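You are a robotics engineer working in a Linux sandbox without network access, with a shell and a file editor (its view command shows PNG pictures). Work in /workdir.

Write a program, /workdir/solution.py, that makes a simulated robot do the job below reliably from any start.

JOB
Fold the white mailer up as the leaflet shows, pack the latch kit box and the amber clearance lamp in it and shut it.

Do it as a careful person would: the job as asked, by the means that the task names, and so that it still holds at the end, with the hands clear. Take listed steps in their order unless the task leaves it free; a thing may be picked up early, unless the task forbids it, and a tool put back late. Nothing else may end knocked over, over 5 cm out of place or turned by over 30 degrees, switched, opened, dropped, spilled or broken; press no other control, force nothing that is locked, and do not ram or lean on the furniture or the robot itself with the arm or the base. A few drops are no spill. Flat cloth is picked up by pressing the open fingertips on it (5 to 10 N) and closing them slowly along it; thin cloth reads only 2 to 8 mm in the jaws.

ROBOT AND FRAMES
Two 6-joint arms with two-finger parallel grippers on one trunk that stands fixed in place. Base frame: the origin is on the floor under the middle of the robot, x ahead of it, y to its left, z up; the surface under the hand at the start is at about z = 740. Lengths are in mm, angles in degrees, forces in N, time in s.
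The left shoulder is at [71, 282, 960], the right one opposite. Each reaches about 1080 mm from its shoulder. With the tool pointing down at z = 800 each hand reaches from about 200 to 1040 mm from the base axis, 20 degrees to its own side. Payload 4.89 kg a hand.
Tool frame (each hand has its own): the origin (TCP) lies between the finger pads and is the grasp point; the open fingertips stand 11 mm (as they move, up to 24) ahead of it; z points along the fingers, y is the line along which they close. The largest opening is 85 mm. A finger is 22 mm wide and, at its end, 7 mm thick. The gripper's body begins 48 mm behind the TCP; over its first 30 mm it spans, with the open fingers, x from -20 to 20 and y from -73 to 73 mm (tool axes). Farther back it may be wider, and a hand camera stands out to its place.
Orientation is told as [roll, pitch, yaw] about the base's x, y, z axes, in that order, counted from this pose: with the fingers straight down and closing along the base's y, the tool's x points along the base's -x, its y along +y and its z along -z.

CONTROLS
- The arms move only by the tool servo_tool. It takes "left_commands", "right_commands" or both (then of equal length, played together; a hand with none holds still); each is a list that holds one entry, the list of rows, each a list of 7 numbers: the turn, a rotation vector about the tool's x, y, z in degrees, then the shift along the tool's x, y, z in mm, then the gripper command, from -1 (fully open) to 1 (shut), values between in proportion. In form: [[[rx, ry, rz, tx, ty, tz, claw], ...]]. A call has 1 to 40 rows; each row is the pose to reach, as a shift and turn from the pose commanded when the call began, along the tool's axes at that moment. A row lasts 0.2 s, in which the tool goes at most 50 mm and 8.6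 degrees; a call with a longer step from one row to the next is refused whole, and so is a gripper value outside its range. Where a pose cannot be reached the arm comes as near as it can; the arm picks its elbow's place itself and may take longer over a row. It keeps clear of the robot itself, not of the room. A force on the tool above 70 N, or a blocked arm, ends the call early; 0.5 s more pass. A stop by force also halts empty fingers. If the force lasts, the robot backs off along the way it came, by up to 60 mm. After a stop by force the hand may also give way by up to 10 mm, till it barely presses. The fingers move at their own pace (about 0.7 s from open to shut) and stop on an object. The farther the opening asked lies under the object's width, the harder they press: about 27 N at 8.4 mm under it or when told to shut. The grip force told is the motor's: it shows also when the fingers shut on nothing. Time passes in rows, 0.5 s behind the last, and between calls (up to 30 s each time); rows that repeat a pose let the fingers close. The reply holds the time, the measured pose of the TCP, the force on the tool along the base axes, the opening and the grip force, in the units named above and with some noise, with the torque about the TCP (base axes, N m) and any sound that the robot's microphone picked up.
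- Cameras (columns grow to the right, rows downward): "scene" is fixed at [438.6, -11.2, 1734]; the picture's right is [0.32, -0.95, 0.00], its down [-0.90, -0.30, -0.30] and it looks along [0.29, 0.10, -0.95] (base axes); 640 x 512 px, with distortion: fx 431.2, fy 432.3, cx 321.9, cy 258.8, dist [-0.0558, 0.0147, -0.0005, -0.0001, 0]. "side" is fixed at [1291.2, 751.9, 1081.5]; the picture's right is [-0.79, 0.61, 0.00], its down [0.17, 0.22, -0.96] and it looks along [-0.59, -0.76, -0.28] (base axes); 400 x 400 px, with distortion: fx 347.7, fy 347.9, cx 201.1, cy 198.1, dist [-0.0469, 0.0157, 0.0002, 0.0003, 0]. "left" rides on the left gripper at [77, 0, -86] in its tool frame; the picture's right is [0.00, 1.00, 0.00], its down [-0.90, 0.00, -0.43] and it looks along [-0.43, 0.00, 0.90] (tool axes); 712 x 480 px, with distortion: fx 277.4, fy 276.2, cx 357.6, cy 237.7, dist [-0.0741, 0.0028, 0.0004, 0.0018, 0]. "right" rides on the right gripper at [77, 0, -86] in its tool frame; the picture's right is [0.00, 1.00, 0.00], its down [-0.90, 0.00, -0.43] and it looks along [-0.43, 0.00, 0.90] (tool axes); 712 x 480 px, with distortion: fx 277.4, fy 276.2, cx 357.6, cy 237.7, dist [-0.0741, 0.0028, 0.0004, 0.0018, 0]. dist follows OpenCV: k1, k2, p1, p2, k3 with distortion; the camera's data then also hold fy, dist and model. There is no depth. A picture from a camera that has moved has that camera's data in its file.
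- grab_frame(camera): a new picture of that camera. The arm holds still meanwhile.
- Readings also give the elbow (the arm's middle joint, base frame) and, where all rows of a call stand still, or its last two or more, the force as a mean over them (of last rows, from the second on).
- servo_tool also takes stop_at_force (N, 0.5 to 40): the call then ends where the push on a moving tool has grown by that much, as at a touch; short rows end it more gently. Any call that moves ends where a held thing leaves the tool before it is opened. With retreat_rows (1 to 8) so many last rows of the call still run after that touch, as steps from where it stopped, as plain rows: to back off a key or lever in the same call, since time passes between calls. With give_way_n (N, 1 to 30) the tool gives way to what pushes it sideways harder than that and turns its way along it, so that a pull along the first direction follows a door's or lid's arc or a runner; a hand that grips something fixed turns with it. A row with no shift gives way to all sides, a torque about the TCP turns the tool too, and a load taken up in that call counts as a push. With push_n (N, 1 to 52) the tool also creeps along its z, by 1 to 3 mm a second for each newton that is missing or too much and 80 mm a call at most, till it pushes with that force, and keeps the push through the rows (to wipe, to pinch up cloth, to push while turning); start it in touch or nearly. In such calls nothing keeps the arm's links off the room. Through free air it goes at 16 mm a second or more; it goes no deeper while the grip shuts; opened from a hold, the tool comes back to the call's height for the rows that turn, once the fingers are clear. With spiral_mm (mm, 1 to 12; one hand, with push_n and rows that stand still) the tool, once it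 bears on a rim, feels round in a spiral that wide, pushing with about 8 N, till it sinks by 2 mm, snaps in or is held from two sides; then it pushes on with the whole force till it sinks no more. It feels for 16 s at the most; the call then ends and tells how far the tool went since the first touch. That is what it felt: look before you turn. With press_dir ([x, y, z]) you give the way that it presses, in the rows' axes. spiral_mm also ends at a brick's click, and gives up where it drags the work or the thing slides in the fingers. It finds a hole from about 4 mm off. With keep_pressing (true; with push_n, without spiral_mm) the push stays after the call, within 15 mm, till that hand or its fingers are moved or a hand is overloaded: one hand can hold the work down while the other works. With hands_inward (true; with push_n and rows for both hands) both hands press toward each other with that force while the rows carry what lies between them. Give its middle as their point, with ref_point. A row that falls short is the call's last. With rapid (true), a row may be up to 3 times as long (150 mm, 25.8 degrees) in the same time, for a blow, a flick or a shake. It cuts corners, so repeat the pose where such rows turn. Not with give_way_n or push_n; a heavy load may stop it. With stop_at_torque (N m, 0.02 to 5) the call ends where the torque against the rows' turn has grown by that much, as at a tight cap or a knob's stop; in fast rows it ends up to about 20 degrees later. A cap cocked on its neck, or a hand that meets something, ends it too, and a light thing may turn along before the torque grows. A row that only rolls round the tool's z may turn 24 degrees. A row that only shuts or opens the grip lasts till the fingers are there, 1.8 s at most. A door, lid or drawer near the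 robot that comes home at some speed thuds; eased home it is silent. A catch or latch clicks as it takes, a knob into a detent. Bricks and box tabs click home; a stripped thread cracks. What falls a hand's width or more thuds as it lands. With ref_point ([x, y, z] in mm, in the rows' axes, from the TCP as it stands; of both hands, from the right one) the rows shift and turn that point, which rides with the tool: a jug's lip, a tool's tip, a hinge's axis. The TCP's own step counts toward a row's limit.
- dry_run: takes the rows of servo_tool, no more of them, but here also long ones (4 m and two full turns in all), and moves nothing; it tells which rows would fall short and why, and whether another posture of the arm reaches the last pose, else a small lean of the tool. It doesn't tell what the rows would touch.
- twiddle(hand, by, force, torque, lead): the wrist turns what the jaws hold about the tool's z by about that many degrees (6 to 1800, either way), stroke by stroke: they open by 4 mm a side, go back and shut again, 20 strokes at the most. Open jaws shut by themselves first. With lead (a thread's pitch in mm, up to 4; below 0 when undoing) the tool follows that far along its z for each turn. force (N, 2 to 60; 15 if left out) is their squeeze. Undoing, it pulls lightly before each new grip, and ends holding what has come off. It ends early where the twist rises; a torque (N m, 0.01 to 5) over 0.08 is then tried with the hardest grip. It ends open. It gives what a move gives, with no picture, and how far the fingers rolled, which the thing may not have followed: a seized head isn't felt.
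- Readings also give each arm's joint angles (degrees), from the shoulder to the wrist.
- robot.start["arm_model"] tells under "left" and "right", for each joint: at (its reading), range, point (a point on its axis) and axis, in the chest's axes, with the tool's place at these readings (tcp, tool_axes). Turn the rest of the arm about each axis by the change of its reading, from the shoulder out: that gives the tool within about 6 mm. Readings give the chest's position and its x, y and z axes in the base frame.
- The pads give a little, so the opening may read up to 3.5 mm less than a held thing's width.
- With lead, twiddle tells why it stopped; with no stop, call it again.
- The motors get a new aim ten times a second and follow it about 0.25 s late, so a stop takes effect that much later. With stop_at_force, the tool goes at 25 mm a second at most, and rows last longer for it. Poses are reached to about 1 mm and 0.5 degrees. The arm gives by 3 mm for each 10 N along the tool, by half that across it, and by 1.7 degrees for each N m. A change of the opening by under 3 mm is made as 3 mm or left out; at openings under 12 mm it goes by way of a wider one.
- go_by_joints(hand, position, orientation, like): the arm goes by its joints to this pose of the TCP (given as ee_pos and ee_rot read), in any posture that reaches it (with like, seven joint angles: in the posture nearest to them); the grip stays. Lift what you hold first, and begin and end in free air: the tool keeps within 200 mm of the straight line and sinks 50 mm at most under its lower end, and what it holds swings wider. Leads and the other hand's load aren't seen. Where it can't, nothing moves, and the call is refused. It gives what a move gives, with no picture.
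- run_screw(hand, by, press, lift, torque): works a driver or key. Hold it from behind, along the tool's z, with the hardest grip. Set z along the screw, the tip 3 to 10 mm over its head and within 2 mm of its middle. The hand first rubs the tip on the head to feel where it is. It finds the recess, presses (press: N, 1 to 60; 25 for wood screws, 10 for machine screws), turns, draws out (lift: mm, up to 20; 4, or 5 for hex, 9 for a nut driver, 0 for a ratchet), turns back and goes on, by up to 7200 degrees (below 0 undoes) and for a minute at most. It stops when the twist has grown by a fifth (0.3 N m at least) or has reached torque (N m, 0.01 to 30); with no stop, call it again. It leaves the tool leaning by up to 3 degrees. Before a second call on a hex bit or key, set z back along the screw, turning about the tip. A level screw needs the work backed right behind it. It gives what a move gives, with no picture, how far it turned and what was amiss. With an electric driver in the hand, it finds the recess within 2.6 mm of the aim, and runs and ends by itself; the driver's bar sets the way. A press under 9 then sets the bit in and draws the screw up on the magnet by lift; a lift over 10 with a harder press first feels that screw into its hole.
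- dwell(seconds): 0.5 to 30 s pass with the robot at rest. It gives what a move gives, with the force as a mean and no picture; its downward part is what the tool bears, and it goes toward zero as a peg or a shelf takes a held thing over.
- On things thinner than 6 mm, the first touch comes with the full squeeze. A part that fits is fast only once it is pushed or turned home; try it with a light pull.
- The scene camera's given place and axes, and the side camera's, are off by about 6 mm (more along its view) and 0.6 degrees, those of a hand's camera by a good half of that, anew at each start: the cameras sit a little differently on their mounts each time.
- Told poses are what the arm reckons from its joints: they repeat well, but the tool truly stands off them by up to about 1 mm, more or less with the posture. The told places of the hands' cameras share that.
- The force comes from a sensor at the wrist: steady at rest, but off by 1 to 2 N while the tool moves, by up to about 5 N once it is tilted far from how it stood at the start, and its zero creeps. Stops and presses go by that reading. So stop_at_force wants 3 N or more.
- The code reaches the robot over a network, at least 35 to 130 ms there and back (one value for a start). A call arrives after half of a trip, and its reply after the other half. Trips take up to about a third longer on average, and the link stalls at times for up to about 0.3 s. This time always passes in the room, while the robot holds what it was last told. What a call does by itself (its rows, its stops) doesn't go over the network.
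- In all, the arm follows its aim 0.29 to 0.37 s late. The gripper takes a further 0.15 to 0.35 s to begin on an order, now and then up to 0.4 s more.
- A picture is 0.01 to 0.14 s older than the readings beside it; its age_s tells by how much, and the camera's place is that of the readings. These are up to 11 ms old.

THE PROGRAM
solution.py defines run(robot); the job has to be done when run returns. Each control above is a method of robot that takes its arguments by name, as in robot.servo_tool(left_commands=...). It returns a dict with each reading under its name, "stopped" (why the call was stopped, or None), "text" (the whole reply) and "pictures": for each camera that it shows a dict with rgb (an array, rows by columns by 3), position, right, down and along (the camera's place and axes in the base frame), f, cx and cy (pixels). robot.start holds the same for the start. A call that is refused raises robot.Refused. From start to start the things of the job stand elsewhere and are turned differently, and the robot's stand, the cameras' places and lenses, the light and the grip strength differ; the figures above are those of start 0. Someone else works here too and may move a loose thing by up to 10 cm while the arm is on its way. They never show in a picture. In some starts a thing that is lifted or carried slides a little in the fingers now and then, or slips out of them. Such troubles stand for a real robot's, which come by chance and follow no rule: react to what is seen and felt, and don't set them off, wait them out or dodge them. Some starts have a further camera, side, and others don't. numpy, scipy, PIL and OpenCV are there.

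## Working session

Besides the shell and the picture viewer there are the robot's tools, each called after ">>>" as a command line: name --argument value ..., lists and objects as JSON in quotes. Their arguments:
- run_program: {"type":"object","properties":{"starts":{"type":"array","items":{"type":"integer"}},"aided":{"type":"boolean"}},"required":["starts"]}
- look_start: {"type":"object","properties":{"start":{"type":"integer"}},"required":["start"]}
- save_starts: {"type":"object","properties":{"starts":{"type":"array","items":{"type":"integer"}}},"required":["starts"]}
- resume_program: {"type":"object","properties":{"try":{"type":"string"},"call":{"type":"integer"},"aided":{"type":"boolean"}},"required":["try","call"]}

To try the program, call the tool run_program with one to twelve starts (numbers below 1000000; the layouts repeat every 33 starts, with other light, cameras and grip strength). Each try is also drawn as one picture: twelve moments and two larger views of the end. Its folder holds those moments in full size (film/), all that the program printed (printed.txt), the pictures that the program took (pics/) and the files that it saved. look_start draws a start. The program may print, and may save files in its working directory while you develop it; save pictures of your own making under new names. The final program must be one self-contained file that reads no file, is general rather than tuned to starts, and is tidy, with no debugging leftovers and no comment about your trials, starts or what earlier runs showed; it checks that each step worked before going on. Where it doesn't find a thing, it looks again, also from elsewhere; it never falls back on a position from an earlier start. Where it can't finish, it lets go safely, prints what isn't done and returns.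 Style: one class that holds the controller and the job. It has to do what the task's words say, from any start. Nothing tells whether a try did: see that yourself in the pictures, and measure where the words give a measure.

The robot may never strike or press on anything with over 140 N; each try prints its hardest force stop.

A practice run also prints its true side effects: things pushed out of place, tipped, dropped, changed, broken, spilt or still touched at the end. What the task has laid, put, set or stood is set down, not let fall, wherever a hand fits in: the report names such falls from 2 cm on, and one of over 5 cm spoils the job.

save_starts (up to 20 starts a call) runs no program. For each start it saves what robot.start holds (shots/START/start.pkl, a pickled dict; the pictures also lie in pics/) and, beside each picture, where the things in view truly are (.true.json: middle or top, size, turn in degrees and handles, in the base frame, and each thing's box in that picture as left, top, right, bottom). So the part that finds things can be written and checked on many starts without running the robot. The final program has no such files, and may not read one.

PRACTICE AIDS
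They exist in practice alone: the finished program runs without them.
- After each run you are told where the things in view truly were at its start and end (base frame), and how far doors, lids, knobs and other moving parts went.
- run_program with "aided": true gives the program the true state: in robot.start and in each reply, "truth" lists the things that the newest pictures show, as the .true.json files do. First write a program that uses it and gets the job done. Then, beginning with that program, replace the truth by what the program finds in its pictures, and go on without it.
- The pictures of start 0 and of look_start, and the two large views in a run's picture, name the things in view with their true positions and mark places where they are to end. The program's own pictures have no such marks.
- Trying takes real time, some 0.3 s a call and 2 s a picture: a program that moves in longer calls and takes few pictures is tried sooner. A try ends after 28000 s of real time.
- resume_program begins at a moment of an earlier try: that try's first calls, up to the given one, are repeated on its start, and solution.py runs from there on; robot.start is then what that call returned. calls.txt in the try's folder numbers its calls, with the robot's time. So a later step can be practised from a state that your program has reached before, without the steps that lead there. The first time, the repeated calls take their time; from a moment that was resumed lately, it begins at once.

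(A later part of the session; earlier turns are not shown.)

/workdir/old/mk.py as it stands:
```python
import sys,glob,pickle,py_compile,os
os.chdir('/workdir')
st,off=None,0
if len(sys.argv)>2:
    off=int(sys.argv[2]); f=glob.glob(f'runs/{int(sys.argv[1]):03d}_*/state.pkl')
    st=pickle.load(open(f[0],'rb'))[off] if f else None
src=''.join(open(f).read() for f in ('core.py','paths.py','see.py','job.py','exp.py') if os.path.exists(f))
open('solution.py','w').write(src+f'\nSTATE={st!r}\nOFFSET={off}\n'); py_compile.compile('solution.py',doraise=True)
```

>>> run_program --starts '[2091,16,29,2264]' --aided true

```text
start 2091: the program ran to its end; ended at 118 s after 72 calls; force stops 0; side effects: none; picture: runs/077_start2091/film.png
truly, at the start (base frame, mm): white mailer middle [772.0, 226.0, 741.0], turned -150.0 degrees; latch kit box middle [985.0, 411.0, 749.0], turned -145.0 degrees; white mailer inside top [774.0, 223.0, 743.0], turned -150.0 degrees; amber clearance lamp middle [537.0, -71.0, 749.0], turned -135.0 degrees; white mailer right inner wall middle [605.0, 128.0, 741.0], turned to 0.0 degrees (shut 90.0, open 0.0); brown bullet plug middle [656.0, -301.0, 746.0], turned 45.0 degrees; white mailer right front ear middle [632.0, 241.0, 741.0], turned to -0.0 degrees (shut 90.0, open 0.0); white mailer right lid wing middle [768.0, 26.0, 741.0], turned to 0.0 degrees (shut 90.0, open 0.0); white mailer right back ear middle [717.0, 96.0, 741.0], turned to 0.0 degrees (shut 90.0, open 0.0); white mailer right wall top middle [634.0, 145.0, 741.0], turned to 0.0 degrees (shut 90.0, open 0.0); brown bullet plug middle [634.0, -324.0, 746.0], turned 45.0 degrees; white mailer front wall middle [729.0, 299.0, 741.0], turned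 to 0.0 degrees (shut 90.0, open 0.0); green bullet plug middle [617.0, -340.0, 746.0], turned 45.0 degrees; white mailer right outer wall middle [665.0, 163.0, 741.0], turned to -0.0 degrees (shut 90.0, open 0.0); green bullet plug middle [595.0, -363.0, 746.0], turned 45.0 degrees; white mailer left front ear middle [828.0, 356.0, 741.0], turned to -0.0 degrees (shut 90.0, open 0.0)
truly, at the end (base frame, mm): white mailer middle [619.0, 23.0, 742.0], turned -106.0 degrees; latch kit box middle [985.0, 411.0, 749.0], turned -145.0 degrees; white mailer inside top [623.0, 22.0, 743.0], turned -106.0 degrees; amber clearance lamp middle [376.0, -98.0, 749.0], turned -134.0 degrees; white mailer left inner wall middle [674.0, 210.0, 742.0], turned to 0.0 degrees (shut 90.0, open 0.0); white mailer right inner wall middle [565.0, -163.0, 742.0], turned to 0.0 degrees (shut 90.0, open 0.0); white mailer left wall top middle [664.0, 177.0, 742.0], turned to 0.2 degrees (shut 90.0, open 0.0); white mailer right wall top middle [574.0, -130.0, 742.0], turned to -0.0 degrees (shut 90.0, open 0.0); white mailer left front ear middle [570.0, 156.0, 742.0], turned to 0.2 degrees (shut 90.0, open 0.0); white mailer right front ear middle [507.0, -62.0, 742.0], turned to 0.0 degrees (shut 90.0, open 0.0); white mailer left outer wall middle [654.0, 143.0, 742.0], turned to 0.0 degrees (shut 90.0, open 0.0); white mailer right outer wall middle [584.0, -97.0, 742.0], turned to 0.0 degrees (shut 90.0, open 0.0); white mailer left back ear middle [732.0, 109.0, 742.0], turned to 0.2 degrees (shut 90.0, open 0.0); white mailer right back ear middle [668.0, -109.0, 742.0], turned to 0.0 degrees (shut 90.0, open 0.0); white mailer front wall middle [537.0, 47.0, 742.0], turned to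 0.3 degrees (shut 90.0, open 0.0); brown bullet plug middle [656.0, -301.0, 746.0], turned 45.0 degrees
truly, parts that move: white mailer right inner wall turns from 90 (shut) to 0 (open) degrees: 0 at the start, 0 to 0 on the way, 0 at the end; white mailer right front ear turns from 90 (shut) to 0 (open) degrees: -0 at the start, -0 to -0 on the way, 0 at the end; white mailer right lid wing turns from 90 (shut) to 0 (open) degrees: 0 at the start, 0 to 0 on the way, 0 at the end; white mailer right back ear turns from 90 (shut) to 0 (open) degrees: 0 at the start, -0.1 to 0.4 on the way, 0 at the end; white mailer right wall top turns from 90 (shut) to 0 (open) degrees: 0 at the start, -0.1 to 0 on the way, -0 at the end; white mailer front wall turns from 90 (shut) to 0 (open) degrees: 0 at the start, 0 to 0.3 on the way, 0.3 at the end; white mailer right outer wall turns from 90 (shut) to 0 (open) degrees: -0 at the start, -0 to -0 on the way, 0 at the end; white mailer left front ear turns from 90 (shut) to 0 (open) degrees: -0 at the start, -0 to 0.2 on the way, 0.2 at the end
The mailer is folded, packed and shut.

start 16: the program ran to its end; ended at 121 s after 72 calls; force stops 0; side effects: none; picture: runs/077_start16/film.png
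truly, at the start (base frame, mm): white mailer middle [748.0, 136.0, 741.0], turned -156.0 degrees; latch kit box middle [1002.0, 395.0, 749.0], turned -148.0 degrees; white mailer inside top [749.0, 132.0, 743.0], turned -156.0 degrees; amber clearance lamp middle [539.0, -81.0, 749.0], turned -133.0 degrees; brown bullet plug middle [656.0, -301.0, 746.0], turned 45.0 degrees; brown bullet plug middle [634.0, -324.0, 746.0], turned 45.0 degrees; green bullet plug middle [617.0, -340.0, 746.0], turned 45.0 degrees; green bullet plug middle [595.0, -363.0, 746.0], turned 45.0 degrees; white mailer right lid wing middle [720.0, -62.0, 741.0], turned to 0.0 degrees (shut 90.0, open 0.0); white mailer right inner wall middle [570.0, 58.0, 741.0], turned to 0.0 degrees (shut 90.0, open 0.0); white mailer right back ear middle [677.0, 13.0, 741.0], turned to 0.0 degrees (shut 90.0, open 0.0); white mailer right wall top middle [601.0, 72.0, 741.0], turned to 0.0 degrees (shut 90.0, open 0.0); white mailer right front ear middle [610.0, 167.0, 741.0], turned to -0.0 degrees (shut 90.0, open 0.0); white mailer right outer wall middle [633.0, 86.0, 741.0], turned to -0.0 degrees (shut 90.0, open 0.0); white mailer front wall middle [714.0, 214.0, 741.0], turned to 0.0 degrees (shut 90.0, open 0.0); brown test lead middle [734.0, -402.0, 742.0]
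truly, at the end (base frame, mm): white mailer middle [623.0, 36.0, 742.0], turned -107.0 degrees; latch kit box middle [1002.0, 395.0, 749.0], turned -148.0 degrees; white mailer inside top [627.0, 35.0, 743.0], turned -107.0 degrees; amber clearance lamp middle [377.0, -82.0, 749.0], turned -133.0 degrees; white mailer left inner wall middle [679.0, 222.0, 742.0], turned to 0.0 degrees (shut 90.0, open 0.0); white mailer right inner wall middle [567.0, -150.0, 742.0], turned to 0.0 degrees (shut 90.0, open 0.0); white mailer left wall top middle [669.0, 189.0, 742.0], turned to 0.1 degrees (shut 90.0, open 0.0); white mailer right wall top middle [577.0, -117.0, 742.0], turned to -0.0 degrees (shut 90.0, open 0.0); white mailer left front ear middle [576.0, 169.0, 742.0], turned to 0.3 degrees (shut 90.0, open 0.0); white mailer right front ear middle [510.0, -49.0, 742.0], turned to 0.1 degrees (shut 90.0, open 0.0); white mailer left outer wall middle [659.0, 155.0, 741.0], turned to -0.0 degrees (shut 90.0, open 0.0); white mailer right outer wall middle [587.0, -84.0, 742.0], turned to 0.0 degrees (shut 90.0, open 0.0); white mailer left back ear middle [737.0, 120.0, 742.0], turned to 0.1 degrees (shut 90.0, open 0.0); white mailer right back ear middle [671.0, -97.0, 741.0], turned to -0.0 degrees (shut 90.0, open 0.0); white mailer front wall middle [542.0, 60.0, 742.0], turned to 0.1 degrees (shut 90.0, open 0.0); brown bullet plug middle [656.0, -301.0, 746.0], turned 45.0 degrees
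truly, parts that move: white mailer right lid wing turns from 90 (shut) to 0 (open) degrees: 0 at the start, -0.2 to 0 on the way, 0 at the end; white mailer right inner wall turns from 90 (shut) to 0 (open) degrees: 0 at the start, 0 to 0 on the way, 0 at the end; white mailer right back ear turns from 90 (shut) to 0 (open) degrees: 0 at the start, -0.1 to 0.3 on the way, -0 at the end; white mailer right wall top turns from 90 (shut) to 0 (open) degrees: 0 at the start, 0 to 0 on the way, -0 at the end; white mailer right front ear turns from 90 (shut) to 0 (open) degrees: -0 at the start, -0 to 0.1 on the way, 0.1 at the end; white mailer right outer wall turns from 90 (shut) to 0 (open) degrees: -0 at the start, -0 to 0.1 on the way, 0 at the end; white mailer front wall turns from 90 (shut) to 0 (open) degrees: 0 at the start, 0 to 0.1 on the way, 0.1 at the end; white mailer left front ear turns from 90 (shut) to 0 (open) degrees: -0 at the start, -0 to 0.3 on the way, 0.3 at the end
The mailer is folded, packed and shut.

start 29: the program ran to its end; ended at 119 s after 73 calls; force stops 0; side effects: none; picture: runs/077_start29/film.png
truly, at the start (base frame, mm): white mailer middle [711.0, 226.0, 741.0], turned -122.0 degrees; latch kit box middle [1018.0, 436.0, 749.0], turned -141.0 degrees; white mailer inside top [714.0, 224.0, 743.0], turned -122.0 degrees; amber clearance lamp middle [517.0, 9.0, 749.0], turned -130.0 degrees; white mailer right inner wall middle [609.0, 60.0, 741.0], turned to 0.0 degrees (shut 90.0, open 0.0); brown bullet plug middle [656.0, -231.0, 746.0], turned 45.0 degrees; white mailer right wall top middle [627.0, 90.0, 741.0], turned to 0.0 degrees (shut 90.0, open 0.0); brown bullet plug middle [634.0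, -253.0, 746.0], turned 45.0 degrees; white mailer right back ear middle [723.0, 85.0, 741.0], turned to 0.0 degrees (shut 90.0, open 0.0); white mailer right lid wing middle [800.0, 47.0, 741.0], turned to 0.0 degrees (shut 90.0, open 0.0); green bullet plug middle [617.0, -270.0, 746.0], turned 45.0 degrees; white mailer right outer wall middle [645.0, 119.0, 741.0], turned to -0.0 degrees (shut 90.0, open 0.0); white mailer front wall middle [638.0, 270.0, 741.0], turned to 0.0 degrees (shut 90.0, open 0.0); green bullet plug middle [595.0, -292.0, 746.0], turned 45.0 degrees; white mailer left front ear middle [699.0, 367.0, 741.0], turned to -0.0 degrees (shut 90.0, open 0.0); white mailer right front ear middle [580.0, 173.0, 741.0], turned to -0.0 degrees (shut 90.0, open 0.0)
truly, at the end (base frame, mm): white mailer middle [596.0, 61.0, 742.0], turned -105.0 degrees; latch kit box middle [1018.0, 436.0, 749.0], turned -141.0 degrees; white mailer inside top [600.0, 60.0, 743.0], turned -105.0 degrees; amber clearance lamp middle [355.0, -49.0, 749.0], turned -128.0 degrees; white mailer right inner wall middle [544.0, -126.0, 742.0], turned to 0.0 degrees (shut 90.0, open 0.0); white mailer left inner wall middle [648.0, 248.0, 742.0], turned to -0.0 degrees (shut 90.0, open 0.0); white mailer left wall top middle [639.0, 215.0, 742.0], turned to 0.3 degrees (shut 90.0, open 0.0); white mailer right wall top middle [553.0, -93.0, 742.0], turned to 0.0 degrees (shut 90.0, open 0.0); white mailer left front ear middle [545.0, 193.0, 742.0], turned to 0.2 degrees (shut 90.0, open 0.0); white mailer right front ear middle [485.0, -26.0, 742.0], turned to 0.0 degrees (shut 90.0, open 0.0); white mailer left outer wall middle [629.0, 182.0, 741.0], turned to -0.0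 degrees (shut 90.0, open 0.0); white mailer right outer wall middle [563.0, -59.0, 742.0], turned to -0.0 degrees (shut 90.0, open 0.0); white mailer left back ear middle [707.0, 148.0, 742.0], turned to 0.2 degrees (shut 90.0, open 0.0); white mailer right back ear middle [647.0, -71.0, 742.0], turned to -0.0 degrees (shut 90.0, open 0.0); white mailer front wall middle [514.0, 84.0, 742.0], turned to 0.1 degrees (shut 90.0, open 0.0); brown bullet plug middle [634.0, -253.0, 746.0], turned 45.0 degrees
truly, parts that move: white mailer right inner wall turns from 90 (shut) to 0 (open) degrees: 0 at the start, 0 to 0 on the way, 0 at the end; white mailer right wall top turns from 90 (shut) to 0 (open) degrees: 0 at the start, 0 to 0 on the way, 0 at the end; white mailer right back ear turns from 90 (shut) to 0 (open) degrees: 0 at the start, -0.1 to 0.1 on the way, -0 at the end; white mailer right lid wing turns from 90 (shut) to 0 (open) degrees: 0 at the start, 0 to 0 on the way, 0 at the end; white mailer right outer wall turns from 90 (shut) to 0 (open) degrees: -0 at the start, -0 to -0 on the way, -0 at the end; white mailer front wall turns from 90 (shut) to 0 (open) degrees: 0 at the start, 0 to 0.1 on the way, 0.1 at the end; white mailer left front ear turns from 90 (shut) to 0 (open) degrees: -0 at the start, -0 to 0.2 on the way, 0.2 at the end; white mailer right front ear turns from 90 (shut) to 0 (open) degrees: -0 at the start, -0 to -0 on the way, 0 at the end
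The mailer is folded, packed and shut.

start 2264: the program ran to its end; ended at 153 s after 90 calls; force stops 0; side effects: none; picture: runs/077_start2264/film.png
truly, at the start (base frame, mm): white mailer middle [734.0, 103.0, 741.0], turned 171.0 degrees; latch kit box middle [967.0, 336.0, 749.0], turned -128.0 degrees; white mailer inside top [733.0, 99.0, 743.0], turned 171.0 degrees; amber clearance lamp middle [505.0, -126.0, 749.0], turned -148.0 degrees; white mailer tuck flap middle [693.0, -144.0, 741.0], turned to -0.0 degrees (shut 90.0, open 0.0); white mailer right front ear middle [635.0, 204.0, 741.0], turned to -0.0 degrees (shut 90.0, open 0.0); white mailer right lid wing middle [602.0, -48.0, 741.0], turned to 0.0 degrees (shut 90.0, open 0.0); white mailer lid middle [706.0, -65.0, 741.0], turned to -0.0 degrees (shut 90.0, open 0.0); white mailer front wall middle [747.0, 187.0, 741.0], turned to 0.0 degrees (shut 90.0, open 0.0); brown bullet plug middle [656.0, -372.0, 746.0], turned 45.0 degrees; white mailer left lid wing middle [810.0, -82.0, 741.0], turned to 0.0 degrees (shut 90.0, open 0.0); white mailer right wall top middle [576.0, 129.0, 741.0], turned to 0.0 degrees (shut 90.0, open 0.0); white mailer right outer wall middle [610.0, 123.0, 741.0], turned to -0.0 degrees (shut 90.0, open 0.0); brown bullet plug middle [634.0, -395.0, 746.0], turned 45.0 degrees; white mailer right inner wall middle [542.0, 134.0, 741.0], turned to 0.0 degrees (shut 90.0, open 0.0); white mailer right back ear middle [608.0, 38.0, 741.0], turned to 0.0 degrees (shut 90.0, open 0.0)
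truly, at the end (base frame, mm): white mailer middle [655.0, 5.0, 742.0], turned -106.0 degrees; latch kit box middle [967.0, 336.0, 749.0], turned -128.0 degrees; white mailer inside top [659.0, 4.0, 743.0], turned -106.0 degrees; amber clearance lamp middle [410.0, -110.0, 749.0], turned -138.0 degrees; white mailer left inner wall middle [709.0, 192.0, 742.0], turned to 0.0 degrees (shut 90.0, open 0.0); white mailer right inner wall middle [602.0, -181.0, 742.0], turned to -0.0 degrees (shut 90.0, open 0.0); white mailer left wall top middle [700.0, 159.0, 742.0], turned to 0.1 degrees (shut 90.0, open 0.0); white mailer right wall top middle [611.0, -148.0, 742.0], turned to -0.0 degrees (shut 90.0, open 0.0); white mailer left front ear middle [606.0, 138.0, 742.0], turned to 0.2 degrees (shut 90.0, open 0.0); white mailer right front ear middle [543.0, -81.0, 742.0], turned to 0.1 degrees (shut 90.0, open 0.0); white mailer left outer wall middle [690.0, 125.0, 741.0], turned to -0.0 degrees (shut 90.0, open 0.0); white mailer right outer wall middle [621.0, -115.0, 742.0], turned to 0.0 degrees (shut 90.0, open 0.0); white mailer left back ear middle [768.0, 91.0, 742.0], turned to 0.2 degrees (shut 90.0, open 0.0); white mailer right back ear middle [705.0, -127.0, 741.0], turned to -0.0 degrees (shut 90.0, open 0.0); white mailer front wall middle [574.0, 29.0, 742.0], turned to 0.0 degrees (shut 90.0, open 0.0); brown bullet plug middle [656.0, -372.0, 746.0], turned 45.0 degrees
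truly, parts that move: white mailer tuck flap turns from 90 (shut) to 0 (open) degrees: -0 at the start, -0 to 0.2 on the way, 0.2 at the end; white mailer right front ear turns from 90 (shut) to 0 (open) degrees: -0 at the start, -0 to 0.1 on the way, 0.1 at the end; white mailer right lid wing turns from 90 (shut) to 0 (open) degrees: 0 at the start, -0.1 to 0.3 on the way, -0 at the end; white mailer lid turns from 90 (shut) to 0 (open) degrees: -0 at the start, -0 to 0.1 on the way, 0.1 at the end; white mailer front wall turns from 90 (shut) to 0 (open) degrees: 0 at the start, 0 to 0 on the way, 0 at the end; white mailer left lid wing turns from 90 (shut) to 0 (open) degrees: 0 at the start, 0 to 0.4 on the way, 0.3 at the end; white mailer right wall top turns from 90 (shut) to 0 (open) degrees: 0 at the start, 0 to 0 on the way, -0 at the end; white mailer right outer wall turns from 90 (shut) to 0 (open) degrees: -0 at the start, -0 to 0.1 on the way, 0 at the end
The mailer is folded, packed and shut.
```

```bash
cd /workdir && for s in 2091 16 29 2264; do echo "#### $s"; grep -v -E "pressed|dragged|search|blob" runs/077_start$s/dev.txt; done; cat runs/077_start29/printed.txt; grep -n "goal" runs/076_start29/dev.txt
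```

```text
#### 2091
== choose a place #0 t=0
   fit [778.3 204.6] -149.4 moved [-0.6 -0.3  0.6] n 379/0 sd 0.26 ERR [ 5.7 21.8] 0.3
   fit [775.2 225.8] -149.5 moved [-4.6  6.4 -0.2] n 1081/0 sd 2.73 ERR [-2.3  1.6] 0.0
   mounts [-0.35, 6.63, -3.69, 0.06, -0.0, -0.24] [-0.61, -2.11, -6.56, -0.03, 0.37, -0.24] [0.55, 4.58, -3.7, -0.78, 0.49, 0.02] 740.0
   goal (array([620.,  15., 740.]), -105.0) [0.  0.  0.  0.  0.  0.6 0.  0. ]
== lay the lamp aside #7 t=11
   seen amber clearance lamp (array([352.4, 134.2]), np.float64(14.0)) true (array([355.8, 135. ,   9. ]), np.float64(14.5), 0)
   grip l [ 151.2 -383.8  259.7] F[-0.5 -0.1  0.1] g0.0 r [352.  133.9   6.7] F[ 0.5 -0.5 -2. ] g35.9 
   down l [ 151.2 -383.8  259.7] F[-0.5 -0.1  0.2] g0.0 r [504.7  76.2   6.3] F[-0.3 -0.3 -0.7] g35.9 
== lay the blank ready #21 t=28
   fit [775.2 225.8] -149.5 moved [-0.3 -1.8 -0. ] n 380/0 sd 0.25 ERR [-2.5  1.9] 0.1
   drag [240.7 103.    0. ] 44.5
   fit [634.1  89.3] -126.0 moved [-1.2  0.9 -0.5] n 378/0 sd 0.29 
   drag [68.4 32.3  0. ] 21.0
   fit [621.6  22.2] -106.2 moved [-2.5 -1.5 -1.2] n 380/0 sd 0.30 ERR [0.4 2.8] -0.0
   drag [7.4 0.5 0. ] 1.2
== check the cameras #61 t=103
   fit [621.6  22.2] -106.2 moved [ 0.2 -0.7  0. ] n 380/0 sd 0.30 ERR [0.4 2.7] -0.0
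   fit [618.8  22.9] -106.4 moved [ 0.3  4.4 -0.1] n 2231/0 sd 0.13 ERR [ 0.6 -0.1] -0.1
   mounts [-0.6, 4.22, -3.01, 0.22, -0.12, -0.13] [-0.82, -4.33, -7.24, 0.18, 0.38, -0.12] [1.34, 4.23, -2.61, -0.78, 0.58, 0.13] 739.6696806525391
The mailer is folded, packed and shut.
== END #72 t=118
#### 16
== choose a place #0 t=0
   fit [770.5 136.1] -156.7 moved [-0.5  0.1 -0.7] n 380/0 sd 0.32 
   fit [749.9 136. ] -156.4 moved [-3.8 -1.   0.3] n 1022/0 sd 2.68 ERR [-1.8  1.2] -0.0
   mounts [1.06, 2.71, -2.41, -0.17, 0.21, 0.09] [-1.0, 0.87, -3.2, -0.26, -0.1, -0.01] [-1.06, 4.34, -0.3, -0.81, -0.29, -0.25] 740.0
   goal (array([620.,  30., 740.]), -105.0) [0.  0.  0.  0.  0.  3.1 0.  0. ]
== lay the lamp aside #7 t=10
   seen amber clearance lamp (array([277.7, 113.6]), np.float64(22.9)) true (array([280.2, 114.3,   9. ]), np.float64(23.4), 0)
   grip l [ 137.  -435.1  259.4] F[-0.7 -0.3 -0.3] g0.0 r [277.5 113.4   6.6] F[ 0.2 -1.5 -0.6] g36.0 
   down l [ 137.  -435.2  259.4] F[-0.5 -0.6 -0.4] g0.0 r [427.1  49.8   6.1] F[ 0.1 -1.2  0.6] g36.0 
== lay the blank ready #21 t=29
   fit [749.9 136. ] -156.4 moved [-0. -1. -0.] n 380/0 sd 0.26 
   drag [161.5  45.1   0. ] 51.4
   fit [645.   66.9] -121.6 moved [-0.   0.4 -1.2] n 379/0 sd 0.25 
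   drag [44.6 -2.   0. ] 16.6
   fit [624.6  35.4] -106.9 moved [-1.3 -1.7 -0.3] n 379/0 sd 0.25 ERR [-0.1  1.7] -0.2
   drag [ 6.5 -2.8 -0. ] 1.9
== check the cameras #61 t=106
   fit [624.6  35.4] -106.9 moved [ 0.  -0.3 -0. ] n 379/0 sd 0.25 ERR [-0.1  1.7] -0.2
   fit [623.3  36.7] -106.7 moved [-4.7  2.   0.2] n 2237/0 sd 0.13 ERR [-0.9 -0.1] 0.1
   mounts [0.33, -1.42, -4.03, -0.3, 0.38, -0.1] [-1.19, -0.04, -2.97, -0.23, 0.1, -0.13] [-1.1, 4.17, -1.08, -0.87, -0.4, -0.4] 740.0194562763039
The mailer is folded, packed and shut.
== END #72 t=120
#### 29
== choose a place #0 t=0
   fit [719.  229.3] -121.1 moved [-1.6  0.3 -1.1] n 381/0 sd 0.24 ERR [-7.   5.4] 0.2
   fit [709.5 223.7] -121.5 moved [ 1.4  0.2 -0.3] n 1064/0 sd 2.75 ERR [ 2.5 -0. ] 0.1
   mounts [1.53, 0.68, -1.78, 0.13, -0.16, -0.1] [-0.81, -0.47, 1.92, 0.07, -0.37, -0.17] [1.35, -3.54, 0.91, 0.09, 0.44, 0.28] 740.0
   goal (array([595.,  60., 740.]), -105.0) [0.  0.  0.  0.  0.  2.3 0.  0. ]
== lay the lamp aside #7 t=11
   seen amber clearance lamp (array([285.5, -50. ]), np.float64(171.1)) true (array([283.6, -52. ,   9. ]), np.float64(171.5), 0)
   grip l [ -82.8 -355.   259.6] F[0.  0.1 0.1] g0.0 r [284.7 -50.    6.3] F[ 0.9 -0.3  0. ] g36.0 
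   down l [ -82.9 -354.9  259.5] F[ 0.1  0.4 -0.1] g0.0 r [ 419.9 -160.3    6. ] F[ 0.6 -0.1  0.9] g36.0 
== lay the blank ready #21 t=29
   fit [709.5 223.7] -121.5 moved [-1.9 -0.2  0. ] n 381/0 sd 0.24 ERR [2.7 0.1] -0.1
   drag [199.4 -12.2   0. ] 16.5
   fit [613.3  82.6] -101.2 moved [-3.4  0.7 -0.7] n 380/0 sd 0.27 ERR [ 3.4 -0.9] 0.0
   drag [ 25.8 -13.6   0. ] -3.8
   fit [594.3  58.1] -105.4 moved [-0.8 -0.2 -1.2] n 380/0 sd 0.28 ERR [ 3.2 -0.9] 0.0
   drag [-2.   0.1  0. ] 0.4
== check the cameras #62 t=105
   fit [594.3  58.2] -105.4 moved [-1.   1.8 -0. ] n 380/0 sd 0.28 ERR [ 3.2 -0.9] 0.0
   fit [596.4  61.1] -105.5 moved [-0.4  2.9 -0.1] n 2226/0 sd 0.13 ERR [0.1 0.5] -0.0
   mounts [3.14, 0.76, -0.35, -0.01, -0.25, -0.03] [2.05, 0.53, 2.69, 0.03, -0.41, -0.05] [1.39, -1.73, 0.74, 0.06, 0.32, 0.43] 739.9973103975677
The mailer is folded, packed and shut.
== END #73 t=119
#### 2264
== choose a place #0 t=0
   fit [732.2 100.6] -189.3 moved [-2.1 -0.9 -0.3] n 378/0 sd 0.32 
   fit [731.7 101.5] -189.2 moved [6.  0.7 0.1] n 959/0 sd 2.61 ERR [1.7 1.4] 0.0
   mounts [-0.58, 0.03, -1.29, 0.15, 0.05, 0.11] [0.59, 2.95, -4.43, -0.36, 0.08, 0.04] [0.53, -2.27, -7.66, -0.15, 0.03, -0.09] 740.0
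   goal (array([650.,   0., 740.]), -105.0) [0. 0. 0. 0. 0. 0. 0. 0.]
== lay the lamp aside #7 t=11
   seen amber clearance lamp (array([187.1, 262.5]), np.float64(41.0)) true (array([187.2, 260.9,   9. ]), np.float64(41.2), 0)
   grip l [ 338.7 -328.1  259.6] F[-1.  -0.3 -0.1] g0.0 r [187.2 262.2   7.2] F[-1.8 -0.2  2.8] g36.0 
   down l [ 338.7 -328.2  259.5] F[-1.1 -0.5 -0.2] g0.0 r [284.9 261.7   7.1] F[-1.7  0.1  2.2] g36.0 
== lay the blank ready #21 t=28
   fit [731.7 101.5] -189.2 moved [ 2.   0.7 -0. ] n 378/0 sd 0.27 
   drag [ 64.4 113.3   0. ] 84.2
   fit [673.   34.9] -156.5 moved [-2.3  1.3 -0.2] n 380/0 sd 0.28 
   drag [35.  22.8  0. ] 51.5
   fit [656.5  17.7] -114.6 moved [-0.5 -1.9 -0.1] n 378/0 sd 0.29 
   drag [18.8  1.4  0. ] 9.6
   fit [653.3   3.3] -106.0 moved [ 0.2 -1.9 -0.4] n 379/0 sd 0.29 ERR [ 2.3 -1.3] -0.0
   drag [ 4.1 -2.3  0. ] 1.0
== check the cameras #79 t=137
   fit [653.3   3.3] -106.0 moved [ 1.1 -1.4  0. ] n 379/0 sd 0.29 ERR [ 2.3 -1.3] -0.0
   fit [654.7   5. ] -106.5 moved [-0.8 -0.6 -0.4] n 2211/0 sd 0.13 ERR [ 0.4 -0.7] -0.3
   mounts [0.97, 1.67, 1.1, 0.28, -0.2, 0.44] [2.65, 2.9, -3.89, -0.31, -0.06, 0.46] [-1.64, 1.04, -7.55, -0.08, 0.07, 0.32] 739.7274837093197
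The mailer is folded, packed and shut.
== END #90 t=152
The mailer is folded, packed and shut.
6:   goal (array([595.,  50., 740.]), -105.0) [0.  0.  0.  0.  0.  3.8 0.  0. ]
```

```bash
cd /workdir && python3 mk.py final && awk 'length>120' solution.py; wc -l solution.py; python3 -m pyflakes solution.py 2>&1 | head; cp solution.py old/solution_078.py
```

```text
1208 solution.py
python3.13: No module named pyflakes
```

>>> run_program --starts '[3322,3339,3396,3424,3444,3494,3514,3531,3567,3606,3644,3682]' --aided false

```text
start 3322: the program ran to its end; ended at 1100 s after 614 calls; force stops 0; side effects: none; picture: runs/078_start3322/film.png
truly, at the start (base frame, mm): white mailer middle [793.0, 167.0, 741.0], turned -145.0 degrees; latch kit box middle [1063.0, 346.0, 749.0], turned -121.0 degrees; white mailer inside top [795.0, 163.0, 743.0], turned -145.0 degrees; amber clearance lamp middle [589.0, -37.0, 749.0], turned -138.0 degrees; white mailer front wall middle [744.0, 237.0, 741.0], turned to 0.0 degrees (shut 90.0, open 0.0); white mailer right front ear middle [651.0, 171.0, 741.0], turned to -0.0 degrees (shut 90.0, open 0.0); white mailer left front ear middle [838.0, 301.0, 741.0], turned to -0.0 degrees (shut 90.0, open 0.0); white mailer right inner wall middle [633.0, 56.0, 741.0], turned to 0.0 degrees (shut 90.0, open 0.0); white mailer right outer wall middle [690.0, 95.0, 741.0], turned to -0.0 degrees (shut 90.0, open 0.0); brown bullet plug middle [704.0, -324.0, 746.0], turned 45.0 degrees; brown bullet plug middle [727.0, -301.0, 746.0], turned 45.0 degrees; green bullet plug middle [688.0, -340.0, 746.0], turned 45.0 degrees; green bullet plug middle [665.0, -363.0, 746.0], turned 45.0 degrees; white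 mailer right wall top middle [661.0, 75.0, 741.0], turned to 0.0 degrees (shut 90.0, open 0.0); white mailer left outer wall middle [895.0, 238.0, 741.0], turned to -0.0 degrees (shut 90.0, open 0.0); white mailer right back ear middle [747.0, 33.0, 741.0], turned to 0.0 degrees (shut 90.0, open 0.0)
truly, at the end (base frame, mm): white mailer middle [665.0, 12.0, 741.0], turned -108.0 degrees; latch kit box middle [681.0, 50.0, 752.0], turned 165.0 degrees; white mailer inside top [669.0, 11.0, 743.0], turned -108.0 degrees; amber clearance lamp middle [661.0, -10.0, 752.0], turned 162.0 degrees; green bullet plug middle [665.0, -363.0, 746.0], turned 45.0 degrees; green bullet plug middle [688.0, -340.0, 746.0], turned 45.0 degrees; brown bullet plug middle [704.0, -324.0, 746.0], turned 45.0 degrees; brown bullet plug middle [727.0, -301.0, 746.0], turned 45.0 degrees; white mailer right wall top middle [638.0, -74.0, 804.0], turned to 92.6 degrees (shut 90.0, open 0.0)
truly, parts that move: white mailer front wall turns from 90 (shut) to 0 (open) degrees: 0 at the start, 0 to 150.2 on the way, 89.4 at the end; white mailer right front ear turns from 90 (shut) to 0 (open) degrees: -0 at the start, -34.6 to 145.9 on the way, 89.5 at the end; white mailer left front ear turns from 90 (shut) to 0 (open) degrees: -0 at the start, -34.6 to 145.6 on the way, 89.5 at the end; white mailer right inner wall turns from 90 (shut) to 0 (open) degrees: 0 at the start, -0.1 to 110.3 on the way, 86.7 at the end; white mailer right outer wall turns from 90 (shut) to 0 (open) degrees: -0 at the start, -0 to 90.6 on the way, 89.6 at the end; white mailer right wall top turns from 90 (shut) to 0 (open) degrees: 0 at the start, -0.1 to 99.2 on the way, 92.6 at the end; white mailer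 left outer wall turns from 90 (shut) to 0 (open) degrees: -0 at the start, -0.1 to 90.4 on the way, 89.6 at the end; white mailer right back ear turns from 90 (shut) to 0 (open) degrees: 0 at the start, -51.5 to 149.2 on the way, 89.5 at the end
The mailer is folded, packed and shut.

start 3339: the program ran to its end; ended at 1260 s after 655 calls; force stops 0; side effects: none; picture: runs/078_start3339/film.png
truly, at the start (base frame, mm): white mailer middle [778.0, 186.0, 741.0], turned -161.0 degrees; latch kit box middle [1086.0, 353.0, 749.0], turned -144.0 degrees; white mailer inside top [780.0, 182.0, 743.0], turned -161.0 degrees; amber clearance lamp middle [609.0, -19.0, 749.0], turned -142.0 degrees; brown bullet plug middle [727.0, -301.0, 746.0], turned 45.0 degrees; brown bullet plug middle [704.0, -324.0, 746.0], turned 45.0 degrees; green bullet plug middle [688.0, -340.0, 746.0], turned 45.0 degrees; green bullet plug middle [665.0, -363.0, 746.0], turned 45.0 degrees; white mailer right lid wing middle [734.0, -9.0, 741.0], turned to 0.0 degrees (shut 90.0, open 0.0); white mailer right front ear middle [643.0, 229.0, 741.0], turned to -0.0 degrees (shut 90.0, open 0.0); white mailer right back ear middle [698.0, 70.0, 741.0], turned to 0.0 degrees (shut 90.0, open 0.0); white mailer front wall middle [751.0, 267.0, 741.0], turned to 0.0 degrees (shut 90.0, open 0.0); white mailer tuck flap middle [860.0, -50.0, 741.0], turned to -0.0 degrees (shut 90.0, open 0.0); white mailer right inner wall middle [595.0, 123.0, 741.0], turned to 0.0 degrees (shut 90.0, open 0.0); white mailer right wall top middle [627.0, 134.0, 741.0], turned to 0.0 degrees (shut 90.0, open 0.0); white mailer lid middle [833.0, 26.0, 741.0], turned to -0.0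 degrees (shut 90.0, open 0.0)
truly, at the end (base frame, mm): white mailer middle [666.0, -2.0, 741.0], turned -105.0 degrees; latch kit box middle [680.0, 37.0, 752.0], turned 165.0 degrees; white mailer inside top [670.0, -3.0, 743.0], turned -105.0 degrees; amber clearance lamp middle [663.0, -24.0, 752.0], turned 164.0 degrees; green bullet plug middle [665.0, -363.0, 746.0], turned 45.0 degrees; green bullet plug middle [688.0, -340.0, 746.0], turned 45.0 degrees; brown bullet plug middle [704.0, -324.0, 746.0], turned 45.0 degrees; brown bullet plug middle [727.0, -301.0, 746.0], turned 45.0 degrees; white mailer right wall top middle [643.0, -89.0, 804.0], turned to 92.5 degrees (shut 90.0, open 0.0); white mailer right front ear middle [613.0, -80.0, 772.0], turned to 89.5 degrees (shut 90.0, open 0.0)
truly, parts that move: white mailer right lid wing turns from 90 (shut) to 0 (open) degrees: 0 at the start, -0.2 to 160.2 on the way, 95.2 at the end; white mailer right front ear turns from 90 (shut) to 0 (open) degrees: -0 at the start, -36.5 to 145.6 on the way, 89.5 at the end; white mailer right back ear turns from 90 (shut) to 0 (open) degrees: 0 at the start, -48.1 to 147.6 on the way, 89.5 at the end; white mailer front wall turns from 90 (shut) to 0 (open) degrees: 0 at the start, 0 to 150.7 on the way, 89.4 at the end; white mailer tuck flap turns from 90 (shut) to 0 (open) degrees: -0 at the start, -0.1 to 118.8 on the way, 88.1 at the end; white mailer right inner wall turns from 90 (shut) to 0 (open) degrees: 0 at the start, 0 to 101 on the way, 86.9 at the end; white mailer right wall top turns from 90 (shut) to 0 (open) degrees: 0 at the start, -0.1 to 98.3 on the way, 92.5 at the end; white mailer lid turns from 90 (shut) to 0 (open) degrees: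 -0 at the start, -24.2 to 91.5 on the way, 91.4 at the end
The mailer is folded, packed and shut.

start 3396: the program ran to its end; ended at 1150 s after 633 calls; force stops 0; side effects: none; picture: runs/078_start3396/film.png
truly, at the start (base frame, mm): white mailer middle [808.0, 211.0, 741.0], turned -170.0 degrees; latch kit box middle [1088.0, 366.0, 749.0], turned -167.0 degrees; white mailer inside top [809.0, 207.0, 743.0], turned -170.0 degrees; amber clearance lamp middle [590.0, -59.0, 749.0], turned -127.0 degrees; white mailer right front ear middle [681.0, 273.0, 741.0], turned to -0.0 degrees (shut 90.0, open 0.0); white mailer right inner wall middle [617.0, 176.0, 741.0], turned to 0.0 degrees (shut 90.0, open 0.0); white mailer right wall top middle [651.0, 182.0, 741.0], turned to 0.0 degrees (shut 90.0, open 0.0); white mailer right lid wing middle [735.0, 25.0, 741.0], turned to 0.0 degrees (shut 90.0, open 0.0); white mailer right outer wall middle [685.0, 188.0, 741.0], turned to -0.0 degrees (shut 90.0, open 0.0); white mailer front wall middle [793.0, 294.0, 741.0], turned to 0.0 degrees (shut 90.0, open 0.0); white mailer right back ear middle [711.0, 108.0, 741.0], turned to 0.0 degrees (shut 90.0, open 0.0); white mailer tuck flap middle [852.0, -35.0, 741.0], turned to -0.0 degrees (shut 90.0, open 0.0); white mailer lid middle [838.0, 44.0, 741.0], turned to -0.0 degrees (shut 90.0, open 0.0); brown bullet plug middle [727.0, -301.0, 746.0], turned 45.0 degrees; brown bullet plug middle [704.0, -324.0, 746.0], turned 45.0 degrees; green bullet plug middle [688.0, -340.0, 746.0], turned 45.0 degrees
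truly, at the end (base frame, mm): white mailer middle [667.0, 15.0, 741.0], turned -106.0 degrees; latch kit box middle [682.0, 53.0, 752.0], turned 166.0 degrees; white mailer inside top [671.0, 14.0, 743.0], turned -106.0 degrees; amber clearance lamp middle [664.0, -9.0, 752.0], turned 163.0 degrees; green bullet plug middle [665.0, -363.0, 746.0], turned 45.0 degrees; green bullet plug middle [688.0, -340.0, 746.0], turned 45.0 degrees; brown bullet plug middle [704.0, -324.0, 746.0], turned 45.0 degrees; brown bullet plug middle [727.0, -301.0, 746.0], turned 45.0 degrees; white mailer right wall top middle [642.0, -72.0, 804.0], turned to 92.6 degrees (shut 90.0, open 0.0)
truly, parts that move: white mailer right front ear turns from 90 (shut) to 0 (open) degrees: -0 at the start, -30.8 to 145 on the way, 89.5 at the end; white mailer right inner wall turns from 90 (shut) to 0 (open) degrees: 0 at the start, 0 to 110.4 on the way, 86.7 at the end; white mailer right wall top turns from 90 (shut) to 0 (open) degrees: 0 at the start, 0 to 98.6 on the way, 92.6 at the end; white mailer right lid wing turns from 90 (shut) to 0 (open) degrees: 0 at the start, -0.1 to 159.9 on the way, 94.4 at the end; white mailer right outer wall turns from 90 (shut) to 0 (open) degrees: -0 at the start, -0 to 90.5 on the way, 89.6 at the end; white mailer front wall turns from 90 (shut) to 0 (open) degrees: 0 at the start, 0 to 149.3 on the way, 89.4 at the end; white mailer right back ear turns from 90 (shut) to 0 (open) degrees: 0 at the start, -58.8 to 149.1 on the way, 89.5 at the end; white mailer tuck flap turns from 90 (shut) to 0 (open) degrees: -0 at the start, -0 to 117.3 on the way, 88.1 at the end
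Trouble: the amber clearance lamp is not between the fingers
The mailer is folded, packed and shut.

start 3424: the program ran to its end; ended at 1103 s after 609 calls; force stops 0; side effects: none; picture: runs/078_start3424/film.png
truly, at the start (base frame, mm): white mailer middle [760.0, 211.0, 741.0], turned -138.0 degrees; latch kit box middle [999.0, 272.0, 749.0], turned -107.0 degrees; white mailer inside top [763.0, 208.0, 743.0], turned -138.0 degrees; amber clearance lamp middle [516.0, -120.0, 749.0], turned -147.0 degrees; white mailer right inner wall middle [615.0, 83.0, 741.0], turned to 0.0 degrees (shut 90.0, open 0.0); white mailer right wall top middle [640.0, 105.0, 741.0], turned to 0.0 degrees (shut 90.0, open 0.0); white mailer right back ear middle [731.0, 73.0, 741.0], turned to 0.0 degrees (shut 90.0, open 0.0); white mailer right lid wing middle [794.0, 15.0, 741.0], turned to 0.0 degrees (shut 90.0, open 0.0); white mailer front wall middle [703.0, 275.0, 741.0], turned to -0.0 degrees (shut 90.0, open 0.0); white mailer right outer wall middle [666.0, 128.0, 741.0], turned to -0.0 degrees (shut 90.0, open 0.0); white mailer left front ear middle [789.0, 350.0, 741.0], turned to -0.0 degrees (shut 90.0, open 0.0); brown bullet plug middle [656.0, -372.0, 746.0], turned 45.0 degrees; white mailer right front ear middle [619.0, 199.0, 741.0], turned to -0.0 degrees (shut 90.0, open 0.0); brown bullet plug middle [634.0, -395.0, 746.0], turned 45.0 degrees; white mailer left outer wall middle [854.0, 294.0, 741.0], turned to -0.0 degrees (shut 90.0, open 0.0); green bullet plug middle [617.0, -411.0, 746.0], turned 45.0 degrees
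truly, at the end (base frame, mm): white mailer middle [660.0, -1.0, 741.0], turned -107.0 degrees; latch kit box middle [675.0, 37.0, 752.0], turned 167.0 degrees; white mailer inside top [664.0, -2.0, 743.0], turned -107.0 degrees; amber clearance lamp middle [658.0, -26.0, 752.0], turned 164.0 degrees; green bullet plug middle [595.0, -434.0, 746.0], turned 45.0 degrees; green bullet plug middle [617.0, -411.0, 746.0], turned 45.0 degrees; brown bullet plug middle [634.0, -395.0, 746.0], turned 45.0 degrees; brown bullet plug middle [656.0, -372.0, 746.0], turned 45.0 degrees; green test lead middle [696.0, -512.0, 742.0]; white mailer right wall top middle [633.0, -87.0, 804.0], turned to 92.7 degrees (shut 90.0, open 0.0); white mailer right front ear middle [604.0, -78.0, 772.0], turned to 89.5 degrees (shut 90.0, open 0.0); white mailer right outer wall middle [632.0, -91.0, 773.0], turned to 89.6 degrees (shut 90.0, open 0.0); brown test lead middle [734.0, -473.0, 742.0]
truly, parts that move: white mailer right inner wall turns from 90 (shut) to 0 (open) degrees: 0 at the start, 0 to 108.6 on the way, 86.6 at the end; white mailer right wall top turns from 90 (shut) to 0 (open) degrees: 0 at the start, -0.1 to 98.2 on the way, 92.7 at the end; white mailer right back ear turns from 90 (shut) to 0 (open) degrees: 0 at the start, -52 to 147.9 on the way, 89.5 at the end; white mailer right lid wing turns from 90 (shut) to 0 (open) degrees: 0 at the start, 0 to 159.5 on the way, 94.3 at the end; white mailer front wall turns from 90 (shut) to 0 (open) degrees: -0 at the start, -0 to 148.7 on the way, 89.4 at the end; white mailer right outer wall turns from 90 (shut) to 0 (open) degrees: -0 at the start, -0.1 to 90.4 on the way, 89.6 at the end; white mailer left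 front ear turns from 90 (shut) to 0 (open) degrees: -0 at the start, -28.5 to 146.5 on the way, 89.5 at the end; white mailer right front ear turns from 90 (shut) to 0 (open) degrees: -0 at the start, -28.5 to 144.1 on the way, 89.5 at the end
The mailer is folded, packed and shut.

start 3444: the program ran to its end; ended at 1122 s after 611 calls; force stops 0; side effects: none; picture: runs/078_start3444/film.png
truly, at the start (base frame, mm): white mailer middle [772.0, 226.0, 741.0], turned -150.0 degrees; latch kit box middle [985.0, 411.0, 749.0], turned -145.0 degrees; white mailer inside top [774.0, 223.0, 743.0], turned -150.0 degrees; amber clearance lamp middle [537.0, -71.0, 749.0], turned -135.0 degrees; brown bullet plug middle [656.0, -301.0, 746.0], turned 45.0 degrees; brown bullet plug middle [634.0, -324.0, 746.0], turned 45.0 degrees; green bullet plug middle [617.0, -340.0, 746.0], turned 45.0 degrees; white mailer right inner wall middle [605.0, 128.0, 741.0], turned to 0.0 degrees (shut 90.0, open 0.0); white mailer right front ear middle [632.0, 241.0, 741.0], turned to -0.0 degrees (shut 90.0, open 0.0); green bullet plug middle [595.0, -363.0, 746.0], turned 45.0 degrees; white mailer front wall middle [729.0, 299.0, 741.0], turned to 0.0 degrees (shut 90.0, open 0.0); white mailer right lid wing middle [768.0, 26.0, 741.0], turned to 0.0 degrees (shut 90.0, open 0.0); white mailer right back ear middle [717.0, 96.0, 741.0], turned to 0.0 degrees (shut 90.0, open 0.0); white mailer right wall top middle [634.0, 145.0, 741.0], turned to 0.0 degrees (shut 90.0, open 0.0); white mailer right outer wall middle [665.0, 163.0, 741.0], turned to -0.0 degrees (shut 90.0, open 0.0); white mailer left front ear middle [828.0, 356.0, 741.0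], turned to -0.0 degrees (shut 90.0, open 0.0)
truly, at the end (base frame, mm): white mailer middle [641.0, 42.0, 741.0], turned -107.0 degrees; latch kit box middle [656.0, 80.0, 752.0], turned 162.0 degrees; white mailer inside top [645.0, 40.0, 743.0], turned -107.0 degrees; amber clearance lamp middle [637.0, 19.0, 752.0], turned 163.0 degrees; green bullet plug middle [595.0, -363.0, 746.0], turned 45.0 degrees; green bullet plug middle [617.0, -340.0, 746.0], turned 45.0 degrees; brown bullet plug middle [634.0, -324.0, 746.0], turned 45.0 degrees; brown bullet plug middle [656.0, -301.0, 746.0], turned 45.0 degrees; green test lead middle [696.0, -441.0, 742.0]; brown test lead middle [734.0, -402.0, 742.0]
truly, parts that move: white mailer right inner wall turns from 90 (shut) to 0 (open) degrees: 0 at the start, 0 to 109.3 on the way, 86.1 at the end; white mailer right front ear turns from 90 (shut) to 0 (open) degrees: -0 at the start, -32.9 to 144.6 on the way, 89.5 at the end; white mailer front wall turns from 90 (shut) to 0 (open) degrees: 0 at the start, 0 to 149.8 on the way, 89.4 at the end; white mailer right lid wing turns from 90 (shut) to 0 (open) degrees: 0 at the start, 0 to 161.4 on the way, 95.4 at the end; white mailer right back ear turns from 90 (shut) to 0 (open) degrees: 0 at the start, -47.5 to 147.2 on the way, 89.5 at the end; white mailer right wall top turns from 90 (shut) to 0 (open) degrees: 0 at the start, -0.1 to 98.7 on the way, 93.2 at the end; white mailer right outer wall turns from 90 (shut) to 0 (open) degrees: -0 at the start, -0 to 91.3 on the way, 89.6 at the end; white mailer left front ear turns from 90 (shut) to 0 (open) degrees: -0 at the start, -32.9 to 146.5 on the way, 89.5 at the end
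The mailer is folded, packed and shut.

start 3494: the program ran to its end; ended at 1044 s after 597 calls; force stops 0; side effects: none; picture: runs/078_start3494/film.png
truly, at the start (base frame, mm): white mailer middle [711.0, 226.0, 741.0], turned -122.0 degrees; latch kit box middle [1018.0, 436.0, 749.0], turned -141.0 degrees; white mailer inside top [714.0, 224.0, 743.0], turned -122.0 degrees; amber clearance lamp middle [517.0, 9.0, 749.0], turned -130.0 degrees; white mailer right inner wall middle [609.0, 60.0, 741.0], turned to 0.0 degrees (shut 90.0, open 0.0); white mailer right wall top middle [627.0, 90.0, 741.0], turned to 0.0 degrees (shut 90.0, open 0.0); white mailer right outer wall middle [645.0, 119.0, 741.0], turned to -0.0 degrees (shut 90.0, open 0.0); white mailer right front ear middle [580.0, 173.0, 741.0], turned to -0.0 degrees (shut 90.0, open 0.0); white mailer right back ear middle [723.0, 85.0, 741.0], turned to 0.0 degrees (shut 90.0, open 0.0); white mailer left front ear middle [699.0, 367.0, 741.0], turned to -0.0 degrees (shut 90.0, open 0.0); brown bullet plug middle [656.0, -231.0, 746.0], turned 45.0 degrees; white mailer front wall middle [638.0, 270.0, 741.0], turned to 0.0 degrees (shut 90.0, open 0.0); brown bullet plug middle [634.0, -253.0, 746.0], turned 45.0 degrees; white mailer right lid wing middle [800.0, 47.0, 741.0], turned to 0.0 degrees (shut 90.0, open 0.0); green bullet plug middle [617.0, -270.0, 746.0], turned 45.0 degrees; green bullet plug middle [595.0, -292.0, 746.0], turned 45.0 degrees
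truly, at the end (base frame, mm): white mailer middle [605.0, 63.0, 741.0], turned -106.0 degrees; latch kit box middle [619.0, 101.0, 752.0], turned 166.0 degrees; white mailer inside top [609.0, 62.0, 743.0], turned -106.0 degrees; amber clearance lamp middle [602.0, 39.0, 752.0], turned 165.0 degrees; green bullet plug middle [595.0, -292.0, 746.0], turned 45.0 degrees; green bullet plug middle [617.0, -270.0, 746.0], turned 45.0 degrees; brown bullet plug middle [634.0, -253.0, 746.0], turned 45.0 degrees; brown bullet plug middle [656.0, -231.0, 746.0], turned 45.0 degrees; green test lead middle [696.0, -370.0, 742.0]; white mailer left wall top middle [630.0, 150.0, 804.0], turned to 92.9 degrees (shut 90.0, open 0.0); white mailer left front ear middle [600.0, 158.0, 772.0], turned to 89.5 degrees (shut 90.0, open 0.0); brown test lead middle [735.0, -332.0, 742.0]; white mailer left outer wall middle [631.0, 153.0, 773.0], turned to 89.6 degrees (shut 90.0, open 0.0)
truly, parts that move: white mailer right inner wall turns from 90 (shut) to 0 (open) degrees: 0 at the start, 0 to 108.7 on the way, 86.9 at the end; white mailer right wall top turns from 90 (shut) to 0 (open) degrees: 0 at the start, 0 to 98.7 on the way, 92.4 at the end; white mailer right outer wall turns from 90 (shut) to 0 (open) degrees: -0 at the start, -0 to 90.4 on the way, 89.6 at the end; white mailer right front ear turns from 90 (shut) to 0 (open) degrees: -0 at the start, -35.8 to 144.3 on the way, 89.5 at the end; white mailer right back ear turns from 90 (shut) to 0 (open) degrees: 0 at the start, -51.3 to 147.8 on the way, 89.5 at the end; white mailer left front ear turns from 90 (shut) to 0 (open) degrees: -0 at the start, -35.8 to 146.6 on the way, 89.5 at the end; white mailer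 front wall turns from 90 (shut) to 0 (open) degrees: 0 at the start, 0 to 150.5 on the way, 89.4 at the end; white mailer right lid wing turns from 90 (shut) to 0 (open) degrees: 0 at the start, 0 to 160 on the way, 94.5 at the end
The mailer is folded, packed and shut.

start 3514: the program ran to its end; ended at 1113 s after 626 calls; force stops 0; side effects: none; picture: runs/078_start3514/film.png
truly, at the start (base frame, mm): white mailer middle [748.0, 136.0, 741.0], turned -156.0 degrees; latch kit box middle [1002.0, 395.0, 749.0], turned -148.0 degrees; white mailer inside top [749.0, 132.0, 743.0], turned -156.0 degrees; amber clearance lamp middle [539.0, -81.0, 749.0], turned -133.0 degrees; white mailer right lid wing middle [720.0, -62.0, 741.0], turned to 0.0 degrees (shut 90.0, open 0.0); white mailer right back ear middle [677.0, 13.0, 741.0], turned to 0.0 degrees (shut 90.0, open 0.0); white mailer right inner wall middle [570.0, 58.0, 741.0], turned to 0.0 degrees (shut 90.0, open 0.0); white mailer front wall middle [714.0, 214.0, 741.0], turned to 0.0 degrees (shut 90.0, open 0.0); white mailer right wall top middle [601.0, 72.0, 741.0], turned to 0.0 degrees (shut 90.0, open 0.0); brown bullet plug middle [656.0, -301.0, 746.0], turned 45.0 degrees; white mailer right outer wall middle [633.0, 86.0, 741.0], turned to -0.0 degrees (shut 90.0, open 0.0); white mailer left front ear middle [818.0, 259.0, 741.0], turned to -0.0 degrees (shut 90.0, open 0.0); brown bullet plug middle [634.0, -324.0, 746.0], turned 45.0 degrees; white mailer right front ear middle [610.0, 167.0, 741.0], turned to -0.0 degrees (shut 90.0, open 0.0); green bullet plug middle [617.0, -340.0, 746.0], turned 45.0 degrees; white mailer lid middle [816.0, -19.0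, 741.0], turned to -0.0 degrees (shut 90.0, open 0.0)
truly, at the end (base frame, mm): white mailer middle [620.0, 28.0, 741.0], turned -105.0 degrees; latch kit box middle [633.0, 67.0, 752.0], turned 165.0 degrees; white mailer inside top [624.0, 27.0, 743.0], turned -105.0 degrees; amber clearance lamp middle [617.0, 4.0, 752.0], turned 165.0 degrees; green bullet plug middle [595.0, -363.0, 746.0], turned 45.0 degrees; green bullet plug middle [617.0, -340.0, 746.0], turned 45.0 degrees; brown bullet plug middle [634.0, -324.0, 746.0], turned 45.0 degrees; brown bullet plug middle [656.0, -301.0, 746.0], turned 45.0 degrees; green test lead middle [696.0, -441.0, 742.0]; white mailer right wall top middle [597.0, -59.0, 804.0], turned to 92.5 degrees (shut 90.0, open 0.0); brown test lead middle [734.0, -402.0, 742.0]; white mailer right front ear middle [567.0, -51.0, 772.0], turned to 89.5 degrees (shut 90.0, open 0.0)
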